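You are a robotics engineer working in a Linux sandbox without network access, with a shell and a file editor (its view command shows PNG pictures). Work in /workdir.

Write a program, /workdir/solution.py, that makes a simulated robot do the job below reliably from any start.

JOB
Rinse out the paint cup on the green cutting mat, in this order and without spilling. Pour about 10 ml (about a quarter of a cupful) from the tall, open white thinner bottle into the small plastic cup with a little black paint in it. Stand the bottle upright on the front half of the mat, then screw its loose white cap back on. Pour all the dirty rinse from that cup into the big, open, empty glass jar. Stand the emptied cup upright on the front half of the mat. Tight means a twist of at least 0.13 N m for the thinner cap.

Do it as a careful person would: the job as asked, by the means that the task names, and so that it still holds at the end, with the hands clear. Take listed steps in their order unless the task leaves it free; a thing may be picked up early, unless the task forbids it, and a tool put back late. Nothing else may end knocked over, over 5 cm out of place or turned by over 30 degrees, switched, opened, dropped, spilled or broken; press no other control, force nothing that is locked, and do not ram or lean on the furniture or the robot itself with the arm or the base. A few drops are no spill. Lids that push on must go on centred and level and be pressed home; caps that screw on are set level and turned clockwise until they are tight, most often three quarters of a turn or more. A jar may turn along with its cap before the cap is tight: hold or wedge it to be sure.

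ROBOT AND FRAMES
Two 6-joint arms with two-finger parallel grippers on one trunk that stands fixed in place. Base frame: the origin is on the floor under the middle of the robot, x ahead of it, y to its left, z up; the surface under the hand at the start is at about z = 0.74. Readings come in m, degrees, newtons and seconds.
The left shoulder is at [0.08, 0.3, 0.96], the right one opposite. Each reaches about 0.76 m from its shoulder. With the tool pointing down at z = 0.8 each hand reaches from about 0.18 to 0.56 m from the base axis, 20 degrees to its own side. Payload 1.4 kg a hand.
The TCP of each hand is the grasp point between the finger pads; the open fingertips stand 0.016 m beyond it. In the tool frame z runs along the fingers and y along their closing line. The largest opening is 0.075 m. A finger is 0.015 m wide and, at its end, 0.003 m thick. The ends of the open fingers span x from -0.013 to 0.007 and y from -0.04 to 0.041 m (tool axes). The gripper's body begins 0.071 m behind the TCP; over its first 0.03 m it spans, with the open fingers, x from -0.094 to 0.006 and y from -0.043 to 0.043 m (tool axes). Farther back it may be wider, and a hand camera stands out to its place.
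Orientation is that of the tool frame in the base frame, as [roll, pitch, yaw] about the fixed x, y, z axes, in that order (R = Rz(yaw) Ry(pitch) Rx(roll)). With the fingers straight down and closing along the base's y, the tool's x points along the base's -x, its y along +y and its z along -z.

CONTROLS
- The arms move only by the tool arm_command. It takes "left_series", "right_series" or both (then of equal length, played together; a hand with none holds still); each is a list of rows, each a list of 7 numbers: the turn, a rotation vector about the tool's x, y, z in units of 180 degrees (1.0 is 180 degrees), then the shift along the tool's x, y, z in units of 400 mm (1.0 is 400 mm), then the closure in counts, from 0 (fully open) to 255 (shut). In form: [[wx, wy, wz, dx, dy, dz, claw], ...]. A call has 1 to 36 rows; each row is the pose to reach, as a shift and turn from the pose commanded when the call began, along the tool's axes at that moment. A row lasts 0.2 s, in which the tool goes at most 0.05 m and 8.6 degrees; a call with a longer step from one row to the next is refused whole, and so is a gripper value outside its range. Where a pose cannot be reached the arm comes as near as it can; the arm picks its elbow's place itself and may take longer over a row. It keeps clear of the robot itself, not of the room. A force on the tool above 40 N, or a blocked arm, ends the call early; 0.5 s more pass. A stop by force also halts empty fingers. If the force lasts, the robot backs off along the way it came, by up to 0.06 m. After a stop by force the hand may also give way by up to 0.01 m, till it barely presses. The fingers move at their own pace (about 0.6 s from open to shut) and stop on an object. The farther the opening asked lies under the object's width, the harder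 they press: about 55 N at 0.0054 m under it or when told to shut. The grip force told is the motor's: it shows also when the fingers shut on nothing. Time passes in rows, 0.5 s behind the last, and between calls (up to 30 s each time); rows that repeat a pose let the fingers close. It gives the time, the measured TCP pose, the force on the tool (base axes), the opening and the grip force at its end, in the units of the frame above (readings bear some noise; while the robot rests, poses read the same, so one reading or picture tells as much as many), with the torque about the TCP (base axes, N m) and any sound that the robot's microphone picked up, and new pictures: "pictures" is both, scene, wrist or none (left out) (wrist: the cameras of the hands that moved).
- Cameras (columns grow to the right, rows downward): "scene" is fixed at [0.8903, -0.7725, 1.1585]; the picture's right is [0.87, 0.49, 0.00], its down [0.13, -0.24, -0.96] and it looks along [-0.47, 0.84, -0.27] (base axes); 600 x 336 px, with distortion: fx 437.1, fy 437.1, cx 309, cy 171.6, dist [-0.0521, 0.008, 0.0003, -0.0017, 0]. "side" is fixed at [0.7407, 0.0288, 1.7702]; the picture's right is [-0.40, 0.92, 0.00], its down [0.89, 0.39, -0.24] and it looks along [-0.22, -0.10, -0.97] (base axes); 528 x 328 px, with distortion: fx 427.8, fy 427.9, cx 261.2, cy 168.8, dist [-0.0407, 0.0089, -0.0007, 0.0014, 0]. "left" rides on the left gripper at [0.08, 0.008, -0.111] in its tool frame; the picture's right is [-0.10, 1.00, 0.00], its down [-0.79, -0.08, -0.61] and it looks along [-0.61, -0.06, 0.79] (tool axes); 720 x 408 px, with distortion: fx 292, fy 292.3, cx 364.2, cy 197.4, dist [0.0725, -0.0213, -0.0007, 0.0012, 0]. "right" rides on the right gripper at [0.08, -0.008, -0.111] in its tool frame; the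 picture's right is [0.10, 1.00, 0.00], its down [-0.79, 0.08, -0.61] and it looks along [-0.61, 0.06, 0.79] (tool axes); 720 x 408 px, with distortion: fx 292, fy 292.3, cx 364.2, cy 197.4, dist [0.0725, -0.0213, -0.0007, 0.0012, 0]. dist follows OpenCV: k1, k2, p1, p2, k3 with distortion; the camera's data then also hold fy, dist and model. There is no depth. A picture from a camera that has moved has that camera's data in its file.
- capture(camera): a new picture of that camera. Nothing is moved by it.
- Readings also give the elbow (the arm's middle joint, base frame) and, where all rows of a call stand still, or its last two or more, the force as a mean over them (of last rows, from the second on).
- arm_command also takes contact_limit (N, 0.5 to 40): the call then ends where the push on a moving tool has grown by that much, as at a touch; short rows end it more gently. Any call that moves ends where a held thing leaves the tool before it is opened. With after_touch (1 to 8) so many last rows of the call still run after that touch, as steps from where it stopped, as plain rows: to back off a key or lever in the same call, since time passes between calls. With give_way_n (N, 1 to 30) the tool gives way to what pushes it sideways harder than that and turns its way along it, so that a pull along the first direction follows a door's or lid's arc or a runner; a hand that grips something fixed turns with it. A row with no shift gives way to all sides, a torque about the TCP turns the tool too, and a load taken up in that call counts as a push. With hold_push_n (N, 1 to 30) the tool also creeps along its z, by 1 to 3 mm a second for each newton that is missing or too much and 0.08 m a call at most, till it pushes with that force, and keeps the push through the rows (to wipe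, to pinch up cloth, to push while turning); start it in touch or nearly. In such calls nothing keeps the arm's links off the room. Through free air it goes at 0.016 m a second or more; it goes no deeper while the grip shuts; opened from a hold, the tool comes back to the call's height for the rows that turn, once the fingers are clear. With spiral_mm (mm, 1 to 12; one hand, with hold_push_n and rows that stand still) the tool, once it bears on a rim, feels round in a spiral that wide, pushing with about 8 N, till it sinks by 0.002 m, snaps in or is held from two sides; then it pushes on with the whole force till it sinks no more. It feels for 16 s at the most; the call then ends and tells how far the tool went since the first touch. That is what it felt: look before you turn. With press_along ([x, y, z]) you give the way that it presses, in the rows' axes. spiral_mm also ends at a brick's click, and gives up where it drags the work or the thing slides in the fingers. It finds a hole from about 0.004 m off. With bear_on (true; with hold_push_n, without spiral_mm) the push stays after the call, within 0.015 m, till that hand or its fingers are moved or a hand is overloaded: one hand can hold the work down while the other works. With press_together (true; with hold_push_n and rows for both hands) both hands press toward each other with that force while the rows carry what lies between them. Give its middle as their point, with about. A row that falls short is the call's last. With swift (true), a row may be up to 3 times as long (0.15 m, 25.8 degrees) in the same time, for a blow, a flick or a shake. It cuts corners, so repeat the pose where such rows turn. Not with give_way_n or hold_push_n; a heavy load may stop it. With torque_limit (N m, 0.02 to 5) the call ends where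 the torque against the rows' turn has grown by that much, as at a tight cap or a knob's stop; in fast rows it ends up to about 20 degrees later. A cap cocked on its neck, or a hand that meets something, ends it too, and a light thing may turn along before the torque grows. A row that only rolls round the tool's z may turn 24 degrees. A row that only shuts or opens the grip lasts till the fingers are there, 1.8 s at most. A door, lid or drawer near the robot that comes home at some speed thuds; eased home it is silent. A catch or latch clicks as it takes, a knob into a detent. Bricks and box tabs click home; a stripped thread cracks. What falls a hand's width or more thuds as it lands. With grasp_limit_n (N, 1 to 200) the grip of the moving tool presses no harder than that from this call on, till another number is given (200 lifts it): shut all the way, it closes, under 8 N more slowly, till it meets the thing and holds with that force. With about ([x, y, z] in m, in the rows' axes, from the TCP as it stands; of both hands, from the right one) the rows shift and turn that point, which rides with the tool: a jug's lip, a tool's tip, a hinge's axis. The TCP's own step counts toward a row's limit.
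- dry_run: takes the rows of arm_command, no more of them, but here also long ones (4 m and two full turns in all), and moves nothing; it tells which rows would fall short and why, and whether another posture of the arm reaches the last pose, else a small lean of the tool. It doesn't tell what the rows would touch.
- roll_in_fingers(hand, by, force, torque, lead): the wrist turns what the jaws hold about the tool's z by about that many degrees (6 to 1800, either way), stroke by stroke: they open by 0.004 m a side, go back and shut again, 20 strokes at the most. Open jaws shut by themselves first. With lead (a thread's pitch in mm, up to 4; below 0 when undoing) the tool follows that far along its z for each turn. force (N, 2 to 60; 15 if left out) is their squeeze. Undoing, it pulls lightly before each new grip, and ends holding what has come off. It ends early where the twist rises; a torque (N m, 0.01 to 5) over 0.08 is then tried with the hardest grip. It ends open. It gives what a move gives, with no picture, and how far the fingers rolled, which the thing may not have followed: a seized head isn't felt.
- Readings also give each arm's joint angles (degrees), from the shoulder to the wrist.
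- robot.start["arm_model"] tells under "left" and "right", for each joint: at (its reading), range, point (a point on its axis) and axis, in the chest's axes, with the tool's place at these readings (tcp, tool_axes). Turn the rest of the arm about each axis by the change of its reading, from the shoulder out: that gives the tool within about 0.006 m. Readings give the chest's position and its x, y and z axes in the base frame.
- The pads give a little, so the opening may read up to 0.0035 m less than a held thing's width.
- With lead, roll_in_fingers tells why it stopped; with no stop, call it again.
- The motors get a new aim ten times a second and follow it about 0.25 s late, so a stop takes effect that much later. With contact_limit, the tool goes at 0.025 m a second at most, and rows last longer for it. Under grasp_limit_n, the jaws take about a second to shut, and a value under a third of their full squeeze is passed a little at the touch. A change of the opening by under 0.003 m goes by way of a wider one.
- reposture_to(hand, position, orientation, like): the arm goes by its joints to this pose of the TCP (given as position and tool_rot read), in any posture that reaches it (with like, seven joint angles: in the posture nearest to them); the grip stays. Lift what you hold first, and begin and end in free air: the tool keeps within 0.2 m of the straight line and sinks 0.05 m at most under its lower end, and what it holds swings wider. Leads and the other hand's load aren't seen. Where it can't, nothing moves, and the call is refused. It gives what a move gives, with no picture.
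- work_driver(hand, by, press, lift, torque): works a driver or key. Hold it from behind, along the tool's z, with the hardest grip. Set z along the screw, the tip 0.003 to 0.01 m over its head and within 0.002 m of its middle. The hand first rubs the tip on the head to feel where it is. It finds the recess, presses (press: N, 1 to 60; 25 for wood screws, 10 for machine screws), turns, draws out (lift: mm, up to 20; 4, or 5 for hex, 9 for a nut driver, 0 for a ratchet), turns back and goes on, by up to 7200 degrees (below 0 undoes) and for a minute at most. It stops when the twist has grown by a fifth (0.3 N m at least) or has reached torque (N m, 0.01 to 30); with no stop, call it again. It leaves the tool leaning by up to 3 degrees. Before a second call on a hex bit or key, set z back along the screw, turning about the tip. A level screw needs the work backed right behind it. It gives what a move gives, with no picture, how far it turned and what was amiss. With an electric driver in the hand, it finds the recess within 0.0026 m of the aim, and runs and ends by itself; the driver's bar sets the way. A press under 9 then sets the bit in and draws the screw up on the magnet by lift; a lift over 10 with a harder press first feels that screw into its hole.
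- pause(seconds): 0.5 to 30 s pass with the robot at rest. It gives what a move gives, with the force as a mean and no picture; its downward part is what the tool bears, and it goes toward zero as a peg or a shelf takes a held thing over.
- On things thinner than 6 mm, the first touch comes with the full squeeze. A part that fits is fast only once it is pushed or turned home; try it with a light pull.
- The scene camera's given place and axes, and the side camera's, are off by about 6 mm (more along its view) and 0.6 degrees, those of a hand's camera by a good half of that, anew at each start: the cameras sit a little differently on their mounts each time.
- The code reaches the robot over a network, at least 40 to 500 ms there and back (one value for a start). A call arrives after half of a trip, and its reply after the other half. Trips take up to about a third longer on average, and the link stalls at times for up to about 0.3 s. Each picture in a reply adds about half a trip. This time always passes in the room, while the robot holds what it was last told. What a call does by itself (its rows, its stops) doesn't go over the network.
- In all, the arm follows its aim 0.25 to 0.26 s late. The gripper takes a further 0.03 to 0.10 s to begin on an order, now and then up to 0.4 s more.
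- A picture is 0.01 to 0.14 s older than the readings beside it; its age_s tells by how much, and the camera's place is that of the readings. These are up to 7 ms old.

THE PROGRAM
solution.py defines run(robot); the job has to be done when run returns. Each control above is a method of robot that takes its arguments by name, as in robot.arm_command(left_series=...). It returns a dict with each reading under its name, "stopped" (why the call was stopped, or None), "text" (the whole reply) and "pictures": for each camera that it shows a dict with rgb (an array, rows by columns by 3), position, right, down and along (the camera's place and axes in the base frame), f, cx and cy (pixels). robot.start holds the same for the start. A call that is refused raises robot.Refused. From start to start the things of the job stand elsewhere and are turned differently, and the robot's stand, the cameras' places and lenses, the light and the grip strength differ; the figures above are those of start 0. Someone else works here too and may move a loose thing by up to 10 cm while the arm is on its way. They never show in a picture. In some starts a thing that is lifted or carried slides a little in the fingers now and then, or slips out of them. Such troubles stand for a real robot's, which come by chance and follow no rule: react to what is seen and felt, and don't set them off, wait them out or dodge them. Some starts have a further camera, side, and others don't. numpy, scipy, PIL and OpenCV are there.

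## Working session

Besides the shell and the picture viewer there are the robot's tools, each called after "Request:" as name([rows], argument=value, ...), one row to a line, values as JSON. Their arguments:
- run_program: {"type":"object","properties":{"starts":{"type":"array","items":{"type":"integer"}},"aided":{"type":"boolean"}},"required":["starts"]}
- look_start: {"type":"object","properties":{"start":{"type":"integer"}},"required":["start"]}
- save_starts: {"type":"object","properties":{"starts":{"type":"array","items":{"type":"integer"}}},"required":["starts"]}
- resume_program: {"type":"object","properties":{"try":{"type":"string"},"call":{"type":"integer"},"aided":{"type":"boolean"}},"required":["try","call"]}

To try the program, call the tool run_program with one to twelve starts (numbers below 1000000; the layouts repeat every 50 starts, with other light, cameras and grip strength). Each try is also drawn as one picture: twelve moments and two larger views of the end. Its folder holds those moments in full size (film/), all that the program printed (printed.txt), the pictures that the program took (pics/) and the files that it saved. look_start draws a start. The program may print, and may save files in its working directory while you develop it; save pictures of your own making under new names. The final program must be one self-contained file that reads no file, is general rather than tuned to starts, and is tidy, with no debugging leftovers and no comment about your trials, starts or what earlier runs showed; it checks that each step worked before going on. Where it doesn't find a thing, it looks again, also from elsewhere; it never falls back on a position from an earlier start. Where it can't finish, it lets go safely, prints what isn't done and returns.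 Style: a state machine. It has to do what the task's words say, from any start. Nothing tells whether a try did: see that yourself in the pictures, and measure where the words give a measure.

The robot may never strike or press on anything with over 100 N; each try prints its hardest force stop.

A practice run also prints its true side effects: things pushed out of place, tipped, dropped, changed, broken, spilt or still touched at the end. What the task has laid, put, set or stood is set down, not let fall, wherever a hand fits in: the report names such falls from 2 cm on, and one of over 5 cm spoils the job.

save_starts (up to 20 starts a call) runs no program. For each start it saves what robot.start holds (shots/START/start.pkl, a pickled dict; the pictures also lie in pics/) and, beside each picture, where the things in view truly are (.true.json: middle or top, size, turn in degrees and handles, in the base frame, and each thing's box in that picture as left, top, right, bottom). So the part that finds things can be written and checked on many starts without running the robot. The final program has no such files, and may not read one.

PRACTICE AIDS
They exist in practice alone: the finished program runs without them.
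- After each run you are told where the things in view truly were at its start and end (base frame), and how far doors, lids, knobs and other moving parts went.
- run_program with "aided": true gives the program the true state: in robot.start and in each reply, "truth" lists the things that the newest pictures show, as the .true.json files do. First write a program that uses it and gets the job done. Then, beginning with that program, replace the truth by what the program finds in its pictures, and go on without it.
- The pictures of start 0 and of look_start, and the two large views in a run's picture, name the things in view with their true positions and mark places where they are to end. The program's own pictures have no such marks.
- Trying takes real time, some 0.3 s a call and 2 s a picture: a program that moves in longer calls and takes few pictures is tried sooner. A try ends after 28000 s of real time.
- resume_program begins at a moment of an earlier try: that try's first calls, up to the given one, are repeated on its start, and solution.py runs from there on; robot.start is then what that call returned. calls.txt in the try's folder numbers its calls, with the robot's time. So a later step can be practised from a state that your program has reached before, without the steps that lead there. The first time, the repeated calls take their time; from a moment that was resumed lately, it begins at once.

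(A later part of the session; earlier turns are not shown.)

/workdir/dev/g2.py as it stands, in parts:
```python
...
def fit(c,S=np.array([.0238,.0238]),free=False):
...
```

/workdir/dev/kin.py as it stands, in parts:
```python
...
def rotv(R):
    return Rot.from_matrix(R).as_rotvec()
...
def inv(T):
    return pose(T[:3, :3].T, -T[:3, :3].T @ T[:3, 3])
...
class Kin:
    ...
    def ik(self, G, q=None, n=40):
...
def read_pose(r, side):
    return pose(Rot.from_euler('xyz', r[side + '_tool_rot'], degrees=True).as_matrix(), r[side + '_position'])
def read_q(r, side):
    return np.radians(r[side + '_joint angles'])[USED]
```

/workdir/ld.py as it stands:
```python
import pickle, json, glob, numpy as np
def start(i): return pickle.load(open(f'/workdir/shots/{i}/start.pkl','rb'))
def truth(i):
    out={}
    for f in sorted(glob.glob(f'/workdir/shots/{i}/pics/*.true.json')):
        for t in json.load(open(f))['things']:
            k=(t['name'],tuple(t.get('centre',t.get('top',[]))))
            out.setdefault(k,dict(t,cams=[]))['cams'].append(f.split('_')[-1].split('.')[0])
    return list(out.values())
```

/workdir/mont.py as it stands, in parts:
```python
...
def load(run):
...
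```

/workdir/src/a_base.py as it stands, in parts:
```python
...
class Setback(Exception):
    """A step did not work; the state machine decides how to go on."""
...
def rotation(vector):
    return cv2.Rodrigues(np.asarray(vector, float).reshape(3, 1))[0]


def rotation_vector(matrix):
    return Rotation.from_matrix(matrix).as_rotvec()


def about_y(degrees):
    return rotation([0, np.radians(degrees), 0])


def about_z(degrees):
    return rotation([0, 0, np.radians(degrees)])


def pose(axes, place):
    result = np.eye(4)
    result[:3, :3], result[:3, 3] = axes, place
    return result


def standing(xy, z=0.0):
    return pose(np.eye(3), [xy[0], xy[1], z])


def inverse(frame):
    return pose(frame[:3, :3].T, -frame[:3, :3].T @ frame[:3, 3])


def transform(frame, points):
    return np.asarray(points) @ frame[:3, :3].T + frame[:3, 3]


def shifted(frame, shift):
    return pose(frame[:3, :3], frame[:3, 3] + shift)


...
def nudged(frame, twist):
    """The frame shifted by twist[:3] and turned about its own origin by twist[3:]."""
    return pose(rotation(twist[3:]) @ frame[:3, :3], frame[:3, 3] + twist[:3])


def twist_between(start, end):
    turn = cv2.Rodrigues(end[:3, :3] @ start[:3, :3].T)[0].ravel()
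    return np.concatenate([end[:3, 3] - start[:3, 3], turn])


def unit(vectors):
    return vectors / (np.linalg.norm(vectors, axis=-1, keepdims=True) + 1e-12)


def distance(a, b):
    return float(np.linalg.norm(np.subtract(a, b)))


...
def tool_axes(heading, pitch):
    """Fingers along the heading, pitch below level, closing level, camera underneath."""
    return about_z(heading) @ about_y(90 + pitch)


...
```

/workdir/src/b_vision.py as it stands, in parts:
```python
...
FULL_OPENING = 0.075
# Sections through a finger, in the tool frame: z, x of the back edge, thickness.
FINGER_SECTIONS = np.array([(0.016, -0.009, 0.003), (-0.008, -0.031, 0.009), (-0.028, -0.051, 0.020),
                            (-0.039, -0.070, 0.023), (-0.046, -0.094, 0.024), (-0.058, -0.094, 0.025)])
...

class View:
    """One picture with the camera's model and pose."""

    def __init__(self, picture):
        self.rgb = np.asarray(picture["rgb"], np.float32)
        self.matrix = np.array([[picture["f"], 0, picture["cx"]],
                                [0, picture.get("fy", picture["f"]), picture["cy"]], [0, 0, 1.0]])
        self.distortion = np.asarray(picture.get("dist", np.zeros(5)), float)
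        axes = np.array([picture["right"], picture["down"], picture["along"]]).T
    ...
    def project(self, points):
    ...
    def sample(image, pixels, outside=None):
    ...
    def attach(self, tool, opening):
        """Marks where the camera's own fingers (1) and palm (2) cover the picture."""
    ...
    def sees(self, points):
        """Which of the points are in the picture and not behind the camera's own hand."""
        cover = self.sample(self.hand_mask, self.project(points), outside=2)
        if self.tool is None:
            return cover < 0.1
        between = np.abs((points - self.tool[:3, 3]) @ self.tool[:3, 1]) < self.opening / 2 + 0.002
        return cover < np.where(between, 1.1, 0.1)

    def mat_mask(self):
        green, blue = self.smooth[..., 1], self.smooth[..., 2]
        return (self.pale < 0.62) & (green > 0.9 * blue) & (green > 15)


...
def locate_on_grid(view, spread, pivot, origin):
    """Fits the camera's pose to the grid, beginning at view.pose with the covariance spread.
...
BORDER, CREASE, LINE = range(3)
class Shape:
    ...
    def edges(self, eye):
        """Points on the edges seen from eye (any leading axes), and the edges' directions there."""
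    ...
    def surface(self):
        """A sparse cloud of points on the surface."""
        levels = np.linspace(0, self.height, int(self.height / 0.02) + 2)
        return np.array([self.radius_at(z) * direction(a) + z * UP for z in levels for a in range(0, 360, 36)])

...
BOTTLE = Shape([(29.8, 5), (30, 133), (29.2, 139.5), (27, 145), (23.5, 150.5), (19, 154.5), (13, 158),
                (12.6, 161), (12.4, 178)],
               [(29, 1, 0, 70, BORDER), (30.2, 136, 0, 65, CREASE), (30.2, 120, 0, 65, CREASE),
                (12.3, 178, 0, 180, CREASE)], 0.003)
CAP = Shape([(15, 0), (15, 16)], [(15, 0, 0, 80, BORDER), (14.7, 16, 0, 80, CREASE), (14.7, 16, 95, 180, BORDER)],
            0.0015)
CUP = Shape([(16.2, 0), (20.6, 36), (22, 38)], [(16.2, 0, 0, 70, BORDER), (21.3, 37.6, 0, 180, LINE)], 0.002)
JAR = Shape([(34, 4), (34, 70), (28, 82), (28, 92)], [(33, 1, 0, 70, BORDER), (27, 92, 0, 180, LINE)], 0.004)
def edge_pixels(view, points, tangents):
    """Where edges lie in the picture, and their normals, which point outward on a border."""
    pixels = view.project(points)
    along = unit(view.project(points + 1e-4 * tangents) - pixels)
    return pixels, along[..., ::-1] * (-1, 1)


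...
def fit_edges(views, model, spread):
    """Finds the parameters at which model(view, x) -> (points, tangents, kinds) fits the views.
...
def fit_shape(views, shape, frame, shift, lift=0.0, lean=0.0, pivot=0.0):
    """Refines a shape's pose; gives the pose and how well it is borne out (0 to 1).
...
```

Request:
run_program(starts=[0,1], aided=true)

```text
start 0: the program ran to its end; ended at 48 s after 60 calls; force stops 0; side effects: none; picture: runs/006_start0/film.png
truly, at the start (base frame, m): thinner bottle middle [0.692, -0.011, 0.831], turned 61.0 degrees; paint cup middle [0.568, 0.123, 0.761], turned -71.0 degrees; green cutting mat top [0.59, -0.1, 0.742], turned -90.0 degrees; waste jar middle [0.512, -0.113, 0.788], turned 138.0 degrees; spare airbrush middle [0.566, 0.452, 0.829], turned -68.0 degrees; spare airbrush holder middle [0.567, 0.438, 0.793], turned -90.0 degrees; spare airbrush middle [0.598, -0.418, 0.82], turned 162.0 degrees; pipette bulb middle [0.583, -0.202, 0.754], slid to -0.0 (shut 0.0, open 0.005); airbrush cup lid middle [0.514, 0.098, 0.745], turned -90.0 degrees; pipette middle [0.585, -0.143, 0.746], turned 88.0 degrees; spare airbrush middle [0.645, -0.418, 0.82], turned 162.0 degrees; bottle cap middle [0.672, 0.414, 0.868], turned -90.0 degrees; water bottle middle [0.672, 0.414, 0.807], turned -90.0 degrees; cotton wad middle [0.675, -0.256, 0.75]; spare airbrush middle [0.696, -0.418, 0.82], turned 162.0 degrees; airbrush holder middle [0.523, -0.596, 0.791], turned -90.0 degrees
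truly, at the end (base frame, m): thinner bottle middle [0.692, -0.011, 0.831], turned 61.0 degrees; paint cup middle [0.568, 0.123, 0.761], turned -71.0 degrees; green cutting mat top [0.59, -0.1, 0.742], turned -90.0 degrees; waste jar middle [0.512, -0.113, 0.788], turned 138.0 degrees; airbrush cup lid middle [0.514, 0.098, 0.745], turned -90.0 degrees; thinner cup middle [0.576, -0.005, 0.761], turned -130.0 degrees; spare airbrush middle [0.598, -0.418, 0.82], turned 162.0 degrees; pipette bulb middle [0.583, -0.202, 0.754], slid to -0.0 (shut 0.0, open 0.005); pipette middle [0.585, -0.143, 0.746], turned 88.0 degrees; spare airbrush middle [0.645, -0.418, 0.82], turned 162.0 degrees; thinner cap middle [0.64, -0.09, 0.75], turned -90.0 degrees; cotton wad middle [0.675, -0.256, 0.75]; red clamp lever middle [0.79, 0.13, 0.783], turned to -0.0 degrees (shut 0.0, open 40.0); cutting mat middle [0.687, -0.086, 0.741], turned -90.0 degrees; spare airbrush middle [0.696, -0.418, 0.82], turned 162.0 degrees; clip stick middle [0.804, 0.059, 0.852], turned -90.0 degrees
truly, parts that move: pipette bulb slides from 0 (shut) to 5 (open) mm: -0 at the start, -0 to -0 on the way, -0 at the end; red clamp lever turns from 0 (shut) to 40 (open) degrees: -0 at the start, -0 to -0 on the way, -0 at the end

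start 1: the program ran to its end; ended at 62 s after 60 calls; force stops 0; side effects: none; picture: runs/006_start1/film.png
truly, at the start (base frame, m): thinner bottle middle [0.659, -0.004, 0.831], turned 104.0 degrees; paint cup middle [0.52, 0.081, 0.761], turned -19.0 degrees; green cutting mat top [0.54, -0.1, 0.742], turned -90.0 degrees; waste jar middle [0.46, -0.202, 0.788], turned 94.0 degrees; spare airbrush middle [0.516, 0.452, 0.829], turned -68.0 degrees; spare airbrush middle [0.548, -0.418, 0.82], turned 162.0 degrees; spare airbrush holder middle [0.517, 0.438, 0.793], turned -90.0 degrees; pipette middle [0.535, -0.143, 0.746], turned 88.0 degrees; spare airbrush middle [0.595, -0.418, 0.82], turned 162.0 degrees; bottle cap middle [0.622, 0.414, 0.868], turned -90.0 degrees; airbrush cup lid middle [0.464, 0.098, 0.745], turned -90.0 degrees; water bottle middle [0.622, 0.414, 0.807], turned -90.0 degrees; cotton wad middle [0.625, -0.256, 0.75]; spare airbrush middle [0.646, -0.418, 0.82], turned 162.0 degrees; paint cap middle [0.677, -0.361, 0.788], turned -142.0 degrees; acrylic thinner bottle middle [0.65, 0.465, 0.827], turned -82.0 degrees
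truly, at the end (base frame, m): thinner bottle middle [0.659, -0.004, 0.831], turned 104.0 degrees; paint cup middle [0.52, 0.081, 0.761], turned -19.0 degrees; green cutting mat top [0.54, -0.1, 0.742], turned -90.0 degrees; waste jar middle [0.46, -0.202, 0.788], turned 94.0 degrees; airbrush cup lid middle [0.464, 0.098, 0.745], turned -90.0 degrees; thinner cup middle [0.526, -0.005, 0.761], turned -130.0 degrees; spare airbrush middle [0.548, -0.418, 0.82], turned 162.0 degrees; pipette bulb middle [0.533, -0.202, 0.754], slid to -0.0 (shut 0.0, open 0.005); pipette middle [0.535, -0.143, 0.746], turned 88.0 degrees; spare airbrush middle [0.595, -0.418, 0.82], turned 162.0 degrees; cotton wad middle [0.625, -0.256, 0.75]; thinner cap middle [0.59, -0.09, 0.75], turned -90.0 degrees; red clamp lever middle [0.74, 0.13, 0.783], turned to -0.0 degrees (shut 0.0, open 40.0); clip stick middle [0.754, 0.059, 0.852], turned -90.0 degrees; spare airbrush middle [0.646, -0.418, 0.82], turned 162.0 degrees; spring clamp middle [0.754, 0.121, 0.783], turned 152.0 degrees
truly, parts that move: red clamp lever turns from 0 (shut) to 40 (open) degrees: -0 at the start, -0 to -0 on the way, -0 at the end; beige stick's clip lever turns from 0 (shut) to 20 (open) degrees: -0 at the start, -0 to -0 on the way, -0 at the end; pipette bulb slides from 0 (shut) to 5 (open) mm: -0 at the start, -0 to -0 on the way, -0 at the end
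```

```bash
cd /workdir; ls runs; cat > dev/g8.py <<'E'
from g2 import *
np.set_printoptions(suppress=True,linewidth=200)
S=np.array([.0254]*2)
for run in ('006','007'):
    d=load(run); h='left'; k=Kin(d['start'],h); q0=None; pics={id(p['r']):p for p in d['pics']}; O=None
    for l in d['log']:
        qr=k.ik(read_pose(l,h),read_q(l,h))[0]; qc=k.ik(l['cmd'][h],qr)[0]
        if q0 is None: q0=qc
        if id(l) in pics:
            p=pics[id(l)]; c,o,_,e,_=fit(p,S)
            Cn=pose(np.array([p['right'],p['down'],p['along']]).T,p['position']); Ct=pose(np.array([c['right'],c['down'],c['along']]).T,c['position'])
            M=read_pose(p['r'],h); Tt=Ct@inv(Cn)@M; dt=(Tt[:3,3]-M[:3,3])
            if O is None: O=o-dt[:2]
            sh=O-o; sh-=np.round((sh+dt[:2])/S)*S; dt[:2]+=sh
            print(l['tag'],np.degrees(qc-q0)[0].round(2),np.degrees(qr-q0).round(2),l[h+'_force'],'err',(dt*1e3).round(1),np.degrees(rotv(Tt[:3,:3]@M[:3,:3].T)).round(2))
E
python3 dev/g8.py
```

```text
004_start8
005_start8
006_start0
006_start1
a 0.0 [-0.15 -0.53  0.32  0.4   0.19  0.23] [0.8, 0.2, 0.1] err [ 0.   0.  -6.7] [2.37 1.88 0.58]
b -0.0 [-0.01 -0.48  0.31  0.36  0.2   0.27] [-4.8, 2.4, -0.4] err [-0.  -0.  -6.7] [2.36 1.87 0.57]
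c -0.0 [-0.01 -0.52  0.38  0.24  0.2   0.27] [-4.7, 2.7, 0.7] err [-0.  -0.1 -6.7] [2.36 1.87 0.57]
s 0.15 [ 0.03 -0.53  0.4   0.02  0.17  0.21] [-3.1, 0.7, 0.4] err [ 0.3  0.3 -6.6] [2.37 1.87 0.61]
s 0.6 [ 0.44 -0.3   0.3   0.09  0.49  0.51] [-6.8, 3.0, -0.1] err [ 0.7  0.6 -6.6] [2.32 1.86 0.6 ]
s 1.05 [ 0.93  0.32 -0.43  0.6   0.69  0.78] [-4.1, 1.9, -1.0] err [ 0.3  0.8 -6.7] [2.34 1.85 0.58]
s 1.5 [ 1.35  0.63 -0.76  1.02  1.2   1.36] [-3.7, 3.0, -1.0] err [ 0.5  0.9 -6.8] [2.33 1.84 0.59]
s 1.05 [ 1.13  0.67 -0.77  0.79  1.19  1.34] [-4.5, 2.1, 0.1] err [-0.  -0.7 -6.9] [2.39 1.83 0.44]
s 0.6 [ 0.96  0.67 -0.86  0.87  1.07  0.71] [3.3, -1.9, 0.9] err [-0.5 -1.4 -7.1] [2.43 1.85 0.37]
s 0.15 [ 0.39  0.64 -0.57  0.52  0.38  0.17] [3.7, -2.2, -0.6] err [-0.5 -1.3 -7.1] [2.4  1.88 0.36]
s -0.3 [-0.18  0.47 -0.12  0.16 -0.18  0.01] [4.6, -2.8, 0.4] err [-0.7 -1.7 -7.4] [2.4  1.91 0.35]
s -0.75 [-0.48  0.26  0.23 -0.38 -0.43 -0.64] [5.3, -4.2, -0.6] err [-0.4 -1.5 -7.6] [2.39 1.92 0.38]
s -1.2 [-0.75 -0.22  0.83 -0.7  -0.39 -0.79] [1.9, -2.1, -0.8] err [-0.8 -1.7 -7.6] [2.38 1.95 0.37]
s -1.35 [-1.29 -0.44  0.95 -0.95 -1.3  -1.29] [4.3, -3.1, 0.5] err [-0.6 -1.8 -7.7] [2.32 1.98 0.38]
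s -0.9 [-1.12 -0.5   1.23 -1.17 -1.28 -1.24] [2.8, -1.4, -0.1] err [-0.2 -0.7 -7.6] [2.3  1.96 0.51]
s -0.45 [-0.66 -0.5   1.28 -0.95 -0.7  -0.81] [0.2, -0.5, 0.4] err [ 0.4  0.4 -7.4] [2.26 1.93 0.6 ]
s -0.0 [-0.38 -0.43  0.48 -0.02 -0.63 -0.63] [-7.9, 4.5, -0.6] err [ 0.2  0.4 -6.8] [2.29 1.91 0.6 ]Traceback (most recent call last):
  File "/workdir/dev/g8.py", line 5, in <module>
    d=load(run); h='left'; k=Kin(d['start'],h); q0=None; pics={id(p['r']):p for p in d['pics']}; O=None
  File "/workdir/mont.py", line 19, in load
    d=pickle.load(open(glob.glob(f'/workdir/runs/{run}*/data.pkl')[0],'rb'))
                       ~~~~~~~~~~~~~~~~~~~~~~~~~~~~~~~~~~~~~~~~~~~^^^
IndexError: list index out of range
```

```bash
cd /workdir; cat > dev/g8.py <<'E'
from g2 import *
np.set_printoptions(suppress=True,linewidth=200)
for run in ('006_start1',):
    d=load(run); h='left'; k=Kin(d['start'],h); q0=None; pics={id(p['r']):p for p in d['pics']}; O=None
    for l in d['log']:
        qr=k.ik(read_pose(l,h),read_q(l,h))[0]; qc=k.ik(l['cmd'][h],qr)[0]
        if q0 is None: q0=qc
        if id(l) not in pics:
            print(l['tag'],np.degrees(qc-q0)[0].round(2),np.degrees(qr-q0).round(2),((read_pose(l,h)-l['cmd'][h])[:3,3]*1e3).round(1),l['right_position'])
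E
python3 dev/g8.py
```

```text
 0.0 [-0.05 -0.6   0.31  0.59  0.19  0.23] [-2.7  2.   2.6] [0.3936, -0.2993, 0.8843]
p -0.0 [-0.05 -0.58  0.25  0.63  0.09  0.23] [-2.7  1.7  2.7] [0.3936, -0.2993, 0.8843]
p -0.0 [-0.05 -0.55  0.19  0.66  0.09  0.24] [-2.6  1.6  2.8] [0.3936, -0.2993, 0.8843]
s 0.15 [ 0.01 -0.56  0.2   0.66  0.08  0.19] [-2.4  2.   3.3] [0.3936, -0.2993, 0.8843]
s 0.3 [ 0.03 -0.54  0.17  0.67  0.09  0.22] [-2.   2.6  3.8] [0.3936, -0.2993, 0.8843]
s 0.45 [ 0.15 -0.48  0.18  0.5   0.22  0.33] [-1.3  2.5  3.9] [0.3936, -0.2993, 0.8843]
s 0.6 [ 0.42  0.04 -0.1   0.64  0.52  0.3 ] [-1.2  2.1  1.7] [0.3936, -0.2993, 0.8843]
s 0.75 [ 0.52 -0.04  0.    0.52  0.55  0.39] [-1.   2.2  2.4] [0.3936, -0.2993, 0.8843]
s 0.9 [ 0.62 -0.03 -0.03  0.55  0.49  0.48] [-1.   1.9  3. ] [0.3936, -0.2993, 0.8843]
s 1.05 [ 0.87  0.35 -0.57  1.01  0.94  0.91] [-0.7  1.6  3. ] [0.3936, -0.2993, 0.8843]
s 1.2 [ 0.98  0.41 -0.6   0.98  0.88  1.01] [-0.6  1.3  3.2] [0.3936, -0.2993, 0.8843]
s 1.35 [ 1.12  0.38 -0.58  0.98  0.92  1.14] [-0.6  1.2  3.8] [0.3936, -0.2993, 0.8843]
s 1.5 [ 1.37  0.74 -1.11  1.25  1.11  1.1 ] [0.2 0.1 4. ] [0.3936, -0.2993, 0.8843]
s 1.35 [ 1.33  0.73 -1.09  1.24  1.1   1.06] [-0.1 -0.3  3.5] [0.3936, -0.2993, 0.8843]
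s 1.2 [ 1.31  0.73 -1.11  1.27  1.12  1.13] [-0.5 -0.9  3.1] [0.3936, -0.2993, 0.8843]
s 1.05 [ 1.22  0.66 -0.95  0.78  1.12  1.14] [ 0.6 -1.6  2.7] [0.3936, -0.2993, 0.8843]
s 0.9 [ 1.09  0.67 -0.91  0.72  1.08  1.02] [ 0.6 -1.5  1.9] [0.3936, -0.2993, 0.8843]
s 0.75 [ 1.04  0.66 -0.87  0.69  1.06  0.97] [ 0.3 -1.8  1.3] [0.3936, -0.2993, 0.8843]
s 0.6 [ 0.77  0.68 -0.63  0.54  0.64  0.91] [-0.3 -1.5 -0.4] [0.3936, -0.2993, 0.8843]
s 0.45 [ 0.7   0.64 -0.53  0.47  0.75  0.94] [-0.6 -1.4 -1.1] [0.3936, -0.2993, 0.8843]
s 0.3 [ 0.5   0.65 -0.59  0.52  0.68  0.74] [-0.3 -0.7 -1.4] [0.3936, -0.2993, 0.8843]
s 0.15 [ 0.28  0.55 -0.03  0.08  0.21  0.26] [-1.2 -0.5 -3.6] [0.3936, -0.2994, 0.8843]
s 0.0 [0.19 0.52 0.14 0.03 0.28 0.17] [-1.8 -0.1 -4.7] [0.3936, -0.2993, 0.8843]
s -0.15 [0.08 0.59 0.02 0.19 0.25 0.07] [-2.  -0.1 -5.2] [0.3936, -0.2993, 0.8843]
s -0.3 [-0.08  0.47  0.14 -0.11  0.06  0.11] [-1.4 -0.6 -5.2] [0.3936, -0.2993, 0.8843]
s -0.45 [-0.09  0.58 -0.03  0.05  0.05  0.1 ] [-1.7 -1.2 -5.8] [0.3936, -0.2993, 0.8843]
s -0.6 [-0.4   0.26  0.29 -0.25 -0.22 -0.38] [-1.3 -0.2 -5.3] [0.3936, -0.2993, 0.8843]
s -0.75 [-0.56  0.09  0.38 -0.35 -0.42 -0.34] [-1.2 -0.4 -4.8] [0.3936, -0.2993, 0.8843]
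s -0.9 [-0.8  -0.    0.56 -0.54 -0.51 -0.57] [-0.9  0.5 -5.4] [0.3936, -0.2993, 0.8843]
s -1.05 [-0.93 -0.17  0.67 -0.67 -0.83 -0.87] [-1.  -0.1 -5.1] [0.3936, -0.2993, 0.8843]
s -1.2 [-0.94 -0.18  0.67 -0.65 -0.83 -0.88] [-1.4 -0.8 -5.5] [0.3936, -0.2993, 0.8843]
s -1.35 [-1.21 -0.39  0.83 -0.89 -1.07 -0.94] [-0.7 -0.4 -5. ] [0.3936, -0.2993, 0.8843]
s -1.5 [-1.37 -0.63  1.05 -1.15 -1.41 -1.27] [-0.6 -0.8 -4.6] [0.3936, -0.2993, 0.8843]
s -1.35 [-1.36 -0.55  0.95 -1.03 -1.4  -1.27] [-0.3  0.  -4.3] [0.3936, -0.2993, 0.8843]
s -1.2 [-1.31 -0.58  1.01 -1.06 -1.38 -1.22] [-0.3  0.5 -3.8] [0.3936, -0.2993, 0.8843]
s -1.05 [-1.18 -0.62  1.04 -1.06 -1.37 -1.19] [-0.4  0.4 -3.2] [0.3936, -0.2993, 0.8843]
s -0.9 [-1.14 -0.62  1.11 -1.12 -1.39 -1.25] [-0.2  0.9 -3. ] [0.3936, -0.2993, 0.8843]
s -0.75 [-0.97 -0.51  1.02 -0.67 -0.84 -0.91] [-1.3  2.3 -3.2] [0.3936, -0.2994, 0.8843]
s -0.6 [-0.9  -0.54  1.02 -0.64 -0.85 -0.94] [-1.2  2.6 -2.5] [0.3936, -0.2993, 0.8843]
s -0.45 [-0.65 -0.54  1.   -0.62 -0.76 -0.7 ] [-1.5  1.6 -1.9] [0.3936, -0.2993, 0.8843]
s -0.3 [-0.58 -0.52  0.92 -0.56 -0.84 -0.64] [-1.3  1.5 -1.2] [0.3936, -0.2993, 0.8843]
s -0.15 [-0.24 -0.53  0.84 -0.4  -0.29 -0.22] [-1.7  1.1 -0.4] [0.3936, -0.2993, 0.8843]
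s 0.0 [-0.09 -0.52  0.83 -0.4  -0.2   0.01] [-1.7  0.9  0.1] [0.3936, -0.2993, 0.8843]
```

```bash
cd /workdir; python3 - <<'E'
s=open('src/b_vision.py').read()
a=s.index('FINGER_SECTIONS ='); b=s.index('class View')
s=s[:a]+'''FINGER_SECTIONS = np.array([(0.016, -0.009, 0.003), (-0.014, -0.033, 0.007), (-0.034, -0.052, 0.015),
                            (-0.045, -0.070, 0.020), (-0.053, -0.094, 0.023), (-0.070, -0.094, 0.025)])
FINGER_FRONT = 0.007
PALM_Z = -0.060


'''+s[b:]
s+='''# Edges of a finger that its camera sees (mm): both ends as (x, distance behind the pad, z), and a count.
FINGER_EDGES = [((-4, -0.2, 15), (-35, 1.3, -16), 16), ((6, 0, 4), (8.5, 1.6, -48.7), 12),
                ((8.5, 1.3, 13.2), (8.3, 6.2, -14), 12), ((8.3, 6.2, -14), (8.4, 22.6, -54), 16),
                ((5.2, 0.5, 16.3), (5.5, 1.7, 16.6), 3)]
RACK_EDGE = ((7, -30, -63.6), (7, -2, -63.6), 20)
RAIL_EDGE = ((-1, -33, -69.8), (-1, -15, -69.8), 12)


def fit_mount(pictures, mount):
    """The camera's true pose in the tool frame, from where the open fingers show in its pictures."""
    views = [View(picture) for picture in pictures]
    for view in views:
        view.pose = mount
    points, tangents = [], []
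    camera_side = np.sign(mount[1, 3])
    for side, own_edge in ((camera_side, RACK_EDGE), (-camera_side, RAIL_EDGE)):
        for first, last, count in FINGER_EDGES + [own_edge]:
            a, b = (np.array([first, last]) / 1000 + (0, FULL_OPENING / 2, 0)) * (1, side, 1)
            points += [a + (b - a) * (k + 0.5) / count for k in range(count)]
            tangents += [unit(b - a)] * count

    def model(_, x):
        return transform(nudged(np.eye(4), x), points), np.array(tangents), np.full(len(points), CREASE)

    x, support = fit_edges(views, model, [0.003] * 3 + [0.004] * 3)
    return inverse(nudged(np.eye(4), x)) @ mount if support > 0.45 else mount


'''
open('src/b_vision.py','w').write(s)
E
cat > src/c_arm.py <<'E'
# --------------------------------------------------------------------------- arms

JOINTS = [0, 1, 3, 4, 5, 6]
# How far each joint trails its command while it slides against its friction.
FRICTION_LAG = np.radians([0.14, 0.65, 0.40, 0.22, 0.18, 0.20])
# Calibration terms: joint offsets, sag of the pitch joints, play, the base's shift, the camera's seat.
OFFSET, SAG, PLAY, BASE, SEAT = slice(0, 6), slice(6, 12), slice(12, 18), slice(18, 21), slice(21, 27)
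CALIBRATION_SPREAD = np.concatenate([np.radians([0.4, 0.7, 0.9, 2.5, 2.5, 2.5]), np.radians([0, 0.4, 0.4, 0.4, 0.4, 0]),
                                     np.radians([0.1, 0.08, 0.1, 0.12, 0.15, 0.15]), [0.006, 0.006, 0.002],
                                     [0.0006] * 3, np.radians([0.3] * 3)])


class Arm:
    """Kinematics and calibration of one arm. Joint angles q are true ones unless called a reading."""

    def __init__(self, side, start):
        self.side = side
        model = start["arm_model"][side]
        chest = pose(np.array(start["chest axes"]).T, start["chest position"] - TABLE_HEIGHT * UP)
        self.home = np.radians(model["at"])[JOINTS]
        self.limits = np.radians(model["range"])[JOINTS].T
        self.axes = unit(np.array(model["axis"])[JOINTS]) @ chest[:3, :3].T
        self.points = transform(chest, np.array(model["point"])[JOINTS])
        self.home_tool = chest @ pose(Rotation.from_matrix(np.array(model["tool_axes"]).T).as_matrix(), model["tcp"])
        self.terms, self.covariance = np.zeros(len(CALIBRATION_SPREAD)), np.diag(CALIBRATION_SPREAD ** 2)
        self.reading = self.home
        self.read(start)
        self.mount = None
        self.command, self.sliding = self.reading.copy(), np.zeros(6)
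        self.claw = 0
        self.held, self.grip = None, None

    def chain(self, q):
        """Tool poses, Jacobians and points on the joint axes for rows of joint angles."""
        turn, shift = np.tile(np.eye(3), (len(q), 1, 1)), np.zeros((len(q), 3))
        axes, points = [], []
        for axis, point, angle in zip(self.axes, self.points, (q - self.home).T):
            axes.append(turn @ axis)
            points.append(turn @ point + shift)
            turn = turn @ Rotation.from_rotvec(angle[:, None] * axis).as_matrix()
            shift = points[-1] - turn @ point
        tools = np.tile(np.eye(4), (len(q), 1, 1))
        tools[:, :3, :3], tools[:, :3, 3] = turn, shift
        tools = tools @ self.home_tool
        axes, points = np.stack(axes, 1), np.stack(points, 1)
        slopes = np.concatenate([np.cross(axes, tools[:, None, :3, 3] - points), axes], 2)
        return tools, slopes.transpose(0, 2, 1), points

    def tool_for(self, q):
        return shifted(self.chain(q[None])[0][0], self.terms[BASE])

    def solve(self, goals):
        """Joint angles for tool poses, and by how many degrees each stays inside the arm's limits."""
        goals = np.array(goals).reshape(-1, 4, 4)
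        places = goals[:, :3, 3] - self.terms[BASE]
        q = np.tile(self.home, (len(goals), 1))
        reach, home_reach = places - self.points[0], self.home_tool[:3, 3] - self.points[0]
        q[:, 0] += self.axes[0, 2] * (np.arctan2(reach[:, 1], reach[:, 0]) - np.arctan2(*home_reach[1::-1]))
        low, high = self.limits.copy()
        low[2] = np.radians(22)  # keeps the elbow bent
        weights = np.array([1, 1, 1, 0.2, 0.2, 0.2])
        busy = np.ones(len(goals), bool)
        for _ in range(30):
            tools, slopes, _ = self.chain(q[busy])
            turns = Rotation.from_matrix(goals[busy, :3, :3] @ tools[:, :3, :3].transpose(0, 2, 1)).as_rotvec()
            miss = np.column_stack([places[busy] - tools[:, :3, 3], turns]) * weights
            size = np.linalg.norm(miss, axis=1)
            slopes = (slopes * weights[:, None]).transpose(0, 2, 1)
            damping = (1e-7 + 0.05 * size ** 2)[:, None, None] * np.eye(6)
            step = np.linalg.solve(slopes @ slopes.transpose(0, 2, 1) + damping, slopes @ miss[..., None])[..., 0]
            q[busy] = np.clip(q[busy] + step / np.maximum(1, 2 * np.abs(step).max(1, keepdims=True)), low, high)
            busy[busy] = size > 1e-4
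            if not busy.any():
                break
        return q, np.where(busy, -1, np.degrees(np.minimum(q - low, high - q).min(1)))

    def offsets(self, q):
        """True joint angles less their readings, and how that varies with the sag terms."""
        lever = self.chain(q)[1][:, 2] / 0.3
        return self.terms[OFFSET] + self.terms[SAG] * lever + self.terms[PLAY], lever

    def read(self, reply):
        joints = np.radians(reply[self.side + "_joint angles"])[JOINTS]
        tools, slopes, _ = self.chain(joints[None])
        slope = slopes[0, :3]
        miss = reply[self.side + "_position"] - TABLE_HEIGHT * UP - tools[0, :3, 3]
        joints += slope.T @ np.linalg.solve(slope @ slope.T + 0.02 * np.eye(3), miss)
        kept = np.ones(len(self.terms))
        kept[PLAY] = 0.95 * np.exp(-np.abs(joints - self.reading) / np.radians(15))
        self.terms *= kept
        self.covariance = self.covariance * np.outer(kept, kept) + np.diag((1 - kept ** 2) * CALIBRATION_SPREAD ** 2)
        self.reading = joints
        self.opening = reply[self.side + "_gripper_width"]
        self.force = np.array(reply[self.side + "_force"])
        self.torque = np.array(reply[self.side + "_ft_torque"])

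    @property
    def q(self):
        return self.reading + self.offsets(self.reading[None])[0][0]

    @property
    def tool(self):
        return self.tool_for(self.q)

    def camera_for(self, tool):
        return tool @ nudged(np.eye(4), self.terms[SEAT]) @ self.mount

    def camera_slope(self):
        """How the camera's pose changes with the calibration terms."""
        tool, slope = self.tool, np.zeros((6, len(self.terms)))
        joints = self.chain(self.q[None])[1][0]
        slope[:, OFFSET] = slope[:, PLAY] = joints
        slope[:, SAG] = joints * self.offsets(self.reading[None])[1]
        slope[:3, BASE] = np.eye(3)
        slope[:, SEAT] = np.kron(np.eye(2), tool[:3, :3])
        slope[:3] += np.cross(slope[3:].T, (self.camera_for(tool) - tool)[:3, 3]).T
        return slope

    def locate(self, picture, origin):
        """Makes a view of a picture from this hand, and learns from the grid in it."""
        view = View(picture)
        view.pose = self.camera_for(self.tool)
        slope = self.camera_slope()
        floor = np.diag([0.0001] * 3 + [0.0003] * 3) ** 2
        found = locate_on_grid(view, slope @ self.covariance @ slope.T + floor, self.tool[:3, 3], origin)
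        if found:
            camera, information, origin = found
            noise = np.linalg.inv(information + np.eye(6)) + floor
            before = self.terms.copy()
            for _ in range(3):
                slope = self.camera_slope()
                gain = self.covariance @ slope.T @ np.linalg.inv(slope @ self.covariance @ slope.T + noise)
                miss = twist_between(self.camera_for(self.tool), camera)
                self.terms = before + gain @ (miss + slope @ (self.terms - before))
            self.covariance = self.covariance - gain @ slope @ self.covariance
        view.pose, view.on_grid = self.camera_for(self.tool), bool(found)
        view.attach(self.tool, self.opening)
        return view, origin

    def commands(self, path):
        """What to command so that the joints, trailing by their friction, follow the path."""
        readings, result = path - self.offsets(path)[0], []
        for previous, reading in zip([self.reading, *readings], readings):
            self.sliding = np.clip(self.sliding + (reading - previous) / np.radians(0.15), -1, 1)
            result.append(reading + FRICTION_LAG * self.sliding)
        return np.array(result)

    def rows(self, commands):
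        tools = self.chain(np.vstack([self.command, commands]))[0]
        steps = inverse(tools[0]) @ tools[1:]
        self.command = commands[-1].copy()
        return [[*map(float, rotation_vector(step[:3, :3]) / np.pi), *map(float, step[:3, 3] / 0.4), self.claw]
                for step in steps]

    def timed(self, route, pace):
        """Joint angles, one set a row, that run through the route with a soft start and stop.

        At pace 1 the tool goes up to 0.035 m or 6 degrees in a row.
        """
        route = np.vstack([self.q, route])
        fine = np.vstack([np.linspace(a, b, 12, endpoint=False) for a, b in zip(route, route[1:])] + [route[-1]])
        tools = self.chain(fine)[0]
        twists = np.array([twist_between(a, b) for a, b in zip(tools, tools[1:])])
        effort = np.max([np.linalg.norm(twists[:, :3], axis=1) / 0.035,
                         np.linalg.norm(twists[:, 3:], axis=1) / np.radians(6),
                         np.abs(np.diff(fine, axis=0)).max(1) / np.radians(10)], 0)
        along = np.concatenate([[0], np.cumsum(effort / pace + 1e-9)])
        count = int(along[-1] + min(3, 1 + 3 * along[-1]))
        speeds = np.minimum(np.minimum(np.arange(count), np.arange(count)[::-1]) + 1, 3)
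        marks = np.cumsum(speeds) / speeds.sum() * along[-1]
        return np.column_stack([np.interp(marks, along, joint) for joint in fine.T])


def straight(start, end, point=(0, 0, 0)):
    """Poses from start (left out) to end that carry the given point of the frame along a line."""
    a, b = transform(start, point), transform(end, point)
    turn = twist_between(start, end)[3:]
    count = int(max(distance(a, b) / 0.015, np.linalg.norm(turn) / np.radians(6))) + 1
    result = []
    for share in np.arange(1, count + 1) / count:
        axes = rotation(share * turn) @ start[:3, :3]
        result.append(pose(axes, a + share * (b - a) - axes @ point))
    return result


def through(*poses):
    return [step for start, end in zip(poses, poses[1:]) for step in straight(start, end)]


class Body:
    """Moves the arms and takes their pictures."""

    def __init__(self, robot):
        self.robot = robot
        self.left, self.right = self.arms = [Arm(side, robot.start) for side in ("left", "right")]
        self.time = robot.start["time"]
        self.origin = None

    def other(self, arm):
        return self.left if arm is self.right else self.right

    def send(self, **arguments):
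        try:
            reply = self.robot.arm_command(**arguments)
        except self.robot.Refused as refusal:
            raise Setback(f"a move was refused ({refusal})") from refusal
        self.time = reply["time"]
        for arm in self.arms:
            arm.read(reply)
        return reply

    def play(self, paths, learn=0.5, rest=0, **options):
        """Plays timed paths. The share learn of a miss at their end is made up for from then on."""
        count = max(map(len, paths.values())) + rest
        paths = {arm: np.pad(path, ((0, count - len(path)), (0, 0)), "edge") for arm, path in paths.items()}
        commands = {arm: arm.commands(path) for arm, path in paths.items()}
        for first in range(0, count, 36):
            series = {arm.side + "_series": arm.rows(commands[arm][first:first + 36]) for arm in paths}
            reply = self.send(**series, **options)
            if reply["stopped"]:
                for arm in paths:
                    arm.command, arm.sliding = arm.reading.copy(), np.zeros(6)
                raise Setback(f"a move was stopped ({reply['stopped']})")
        for arm, path in paths.items():
            arm.command += learn * np.clip(arm.q - path[-1], -0.02, 0.02)
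        return reply

    def follow(self, arm, poses, pace=1.0, **options):
        route, margins = arm.solve(poses)
        if margins.min() < 0:
            raise Setback(f"the {arm.side} arm cannot reach along its way")
        return self.play({arm: arm.timed(route, pace)}, **options)

    def move(self, arm, goal, pace=1.0, **options):
        return self.follow(arm, straight(arm.tool, goal), pace, **options)

    def set_grip(self, arm, opening, force=200):
        arm.claw = int(round(255 * (1 - opening / FULL_OPENING)))
        self.send(**{arm.side + "_series": arm.rows(np.tile(arm.command, (2, 1)))}, grasp_limit_n=force)

    def picture(self, arm):
        return self.robot.capture(camera=arm.side)["pictures"][arm.side]

    def look(self, arm, picture=None):
        view, self.origin = arm.locate(picture or self.picture(arm), self.origin)
        return view


E
cat > src/d_world.py <<'E'
# --------------------------------------------------------------------------- what is on the mat

SHAPES = {"bottle": BOTTLE, "cap": CAP, "cup": CUP, "spare cup": CUP, "jar": JAR}
CELL = GRID_PITCH / 10


def cells_in(low, high, step=CELL):
    return np.stack(np.meshgrid(np.arange(low[0], high[0], step), np.arange(low[1], high[1], step), [0.0],
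                                indexing="ij"), -1)[:, :, 0]


def mat_bounds(views):
    """The corners of the green patch on the table, or None where no view shows it."""
    cells = cells_in((0.2, -0.7), (1.0, 0.7), 0.004)
    votes = np.zeros(cells.shape[:2])
    for view in views:
        votes += view.sees(cells) * (view.sample(view.mat_mask().astype(np.float32), view.project(cells)) - 0.3)
    labels, count = ndimage.label(ndimage.binary_opening(votes > 0, iterations=2))
    sizes = np.bincount(labels.ravel(), minlength=2)[1:]
    if sizes.max() < 500:
        return None
    patch = np.isin(labels, 1 + np.nonzero(sizes > 0.2 * sizes.max())[0])
    xs, ys = cells[patch.sum(1) > 12, 0, 0], cells[0, patch.sum(0) > 6, 1]
    return np.array([xs[0], ys[0]]), np.array([xs[-1], ys[-1]])


def outline_scores(views, shape, places):
    """For each place, how well the views show the shape standing there against the mat."""
    scores = np.full(len(places), -1.0)
    opaque = shape in (BOTTLE, CAP)
    cloud = shape.surface() * (0.8, 0.8, 0.9)
    alive = np.arange(len(places))
    for view in views:
        covered = view.sample(view.pale, view.project(places[alive, None] + cloud[::3]), outside=1) > 0.4
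        alive = alive[covered.mean(1) > (0.85 if opaque else 0.5)]
    total, count = np.zeros(len(alive)), np.zeros(len(alive))
    for view in views if len(alive) else []:
        points, tangents = (part[:, shape.kinds != CREASE][:, ::3] for part in shape.edges(view.pose[:3, 3] - places[alive]))
        points = points + places[alive, None]
        pixels, normals = edge_pixels(view, points, tangents)
        inner, middle, outer = (view.sample(view.pale, pixels + k * normals) for k in (-2, 0, 3))
        line = shape.kinds[shape.kinds != CREASE][::3] == LINE
        merit = np.clip((np.where(line, middle, np.maximum(inner, middle) / 2 + inner / 2) - outer) / 0.3, -1, 1)
        bright = view.sample(view.smooth, pixels - 2.5 * normals).min(-1) > 90
        if opaque:
            merit = np.where(bright, merit + 0.15, -0.3)
        elif shape is JAR:
            merit = np.where(bright, np.minimum(merit, 0), merit)
        seen = view.sees(points)
        total += (merit * seen).sum(1)
        count += np.maximum(seen.sum(1), 0.6 * seen.shape[1])
    scores[alive] = total / np.maximum(count, 1)
    return scores


def candidates(views, shape, low, high, count):
    """The best places for a standing shape between two corners, as (score, support, pose)."""
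    places = cells_in(low, high).reshape(-1, 3)
    scores = outline_scores(views, shape, places)
    found = []
    while len(found) < count and len(scores) and scores.max() > 0.1:
        best = scores.argmax()
        frame, support = fit_shape(views, shape, standing(places[best]), 0.002)
        found.append((scores[best], support, frame))
        scores[np.linalg.norm(places - places[best], axis=1) < 1.6 * shape.radius] = -1
    return found


E
cat > dev/e4.py <<'E'
def look_pose(arm, target, reach, elevation, heading, dip=15):
    axes = tool_axes(heading, elevation + 37.7 - dip)
    camera = target - reach * (about_z(heading) @ about_y(elevation))[:, 0]
    return pose(axes, camera - axes @ arm.mount[:3, 3])

def run(robot):
    import pickle
    b = Body(robot); views=[]; out=[]
    for arm in b.arms:
        v = View(robot.start['pictures'][arm.side]); arm.mount = inverse(arm.tool) @ v.pose; v.attach(arm.tool, arm.opening); views.append(v)
    views += [View(p) for n,p in robot.start['pictures'].items() if n not in ('left','right')]
    lo, hi = mat_bounds(views); print(lo.round(3), hi.round(3))
    c = np.array([lo[0] + 0.12, (lo[1] + hi[1]) / 2, 0])
    for dy, hd, el in ((0.13, 0, 48), (0.08, 45, 52)):
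        paths={}
        for arm, sg in ((b.left, 1), (b.right, -1)):
            q, m = arm.solve(look_pose(arm, c + (0, sg * dy, 0), 0.42, el, -sg * hd))
            if m[0] < 0: print('unreachable', arm.side, hd)
            paths[arm] = arm.timed(q, 1)
        r = b.play(paths, rest=1, pictures='wrist'); out.append(r)
        print([np.degrees(a.q - paths[a][-1]).round(2).tolist() for a in b.arms])
    pickle.dump(dict(start=robot.start, replies=out), open('data.pkl', 'wb'))
E
cat src/[a-d]_*.py dev/e4.py > solution.py; python3 -c "
import sys; sys.path.insert(0,'.')
from ld import *
from solution import *
import time
for i in range(0,50,1):
    class R: start=globals()['start'](i)
    b=Body(R); views=[]
    for arm in b.arms:
        v = View(R.start['pictures'][arm.side]); arm.mount = inverse(arm.tool) @ v.pose; v.attach(arm.tool, arm.opening); views.append(v)
    views += [View(p) for n,p in R.start['pictures'].items() if n not in ('left','right')]
    lo,hi=mat_bounds(views); m=np.array([t for t in truth(i) if t['name']=='green cutting mat'][0]['top'][:2])
    c = np.array([lo[0] + 0.12, (lo[1] + hi[1]) / 2, 0]); ms=[]
    for dy, hd, el in ((0.13, 0, 48), (0.08, 45, 52)):
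        for arm, sg in ((b.left, 1), (b.right, -1)):
            q, mm = arm.solve(look_pose(arm, c + (0, sg * dy, 0), 0.42, el, -sg * hd)); ms.append(int(mm[0])); arm.rows(arm.commands(arm.timed(q,1)))
    if i%5==0 or min(ms)<3 or abs(lo[0]-m[0]+.128)>.02: print(i,(lo-m).round(3),(hi-m).round(3),ms)
"
```

```text
0 [-0.146 -0.296] [0.342 0.312] [19, 31, 12, 16]
5 [-0.136 -0.314] [0.316 0.33 ] [16, 32, 14, 18]
10 [-0.13  -0.284] [0.29  0.328] [24, 30, 22, 21]
13 [-0.15  -0.284] [0.298 0.34 ] [24, 28, 23, 22]
15 [-0.148 -0.282] [0.268 0.318] [26, 29, 21, 21]
16 [-0.16  -0.292] [0.296 0.316] [23, 31, 20, 21]
20 [-0.134 -0.29 ] [0.294 0.306] [18, 30, 19, 19]
22 [-0.156 -0.288] [0.296 0.344] [24, 30, 20, 21]
25 [-0.128 -0.284] [0.316 0.372] [24, 30, 18, 20]
30 [-0.144 -0.288] [0.336 0.34 ] [24, 31, 20, 20]
35 [-0.154 -0.284] [0.302 0.316] [21, 31, 14, 17]
36 [-0.134 -0.286] [0.306 0.31 ] [11, 31, 0, 13]
37 [-0.152 -0.288] [0.304 0.336] [24, 31, 20, 20]
40 [-0.14  -0.294] [0.292 0.314] [26, 30, 20, 20]
45 [-0.134 -0.284] [0.286 0.316] [23, 30, 22, 21]
```

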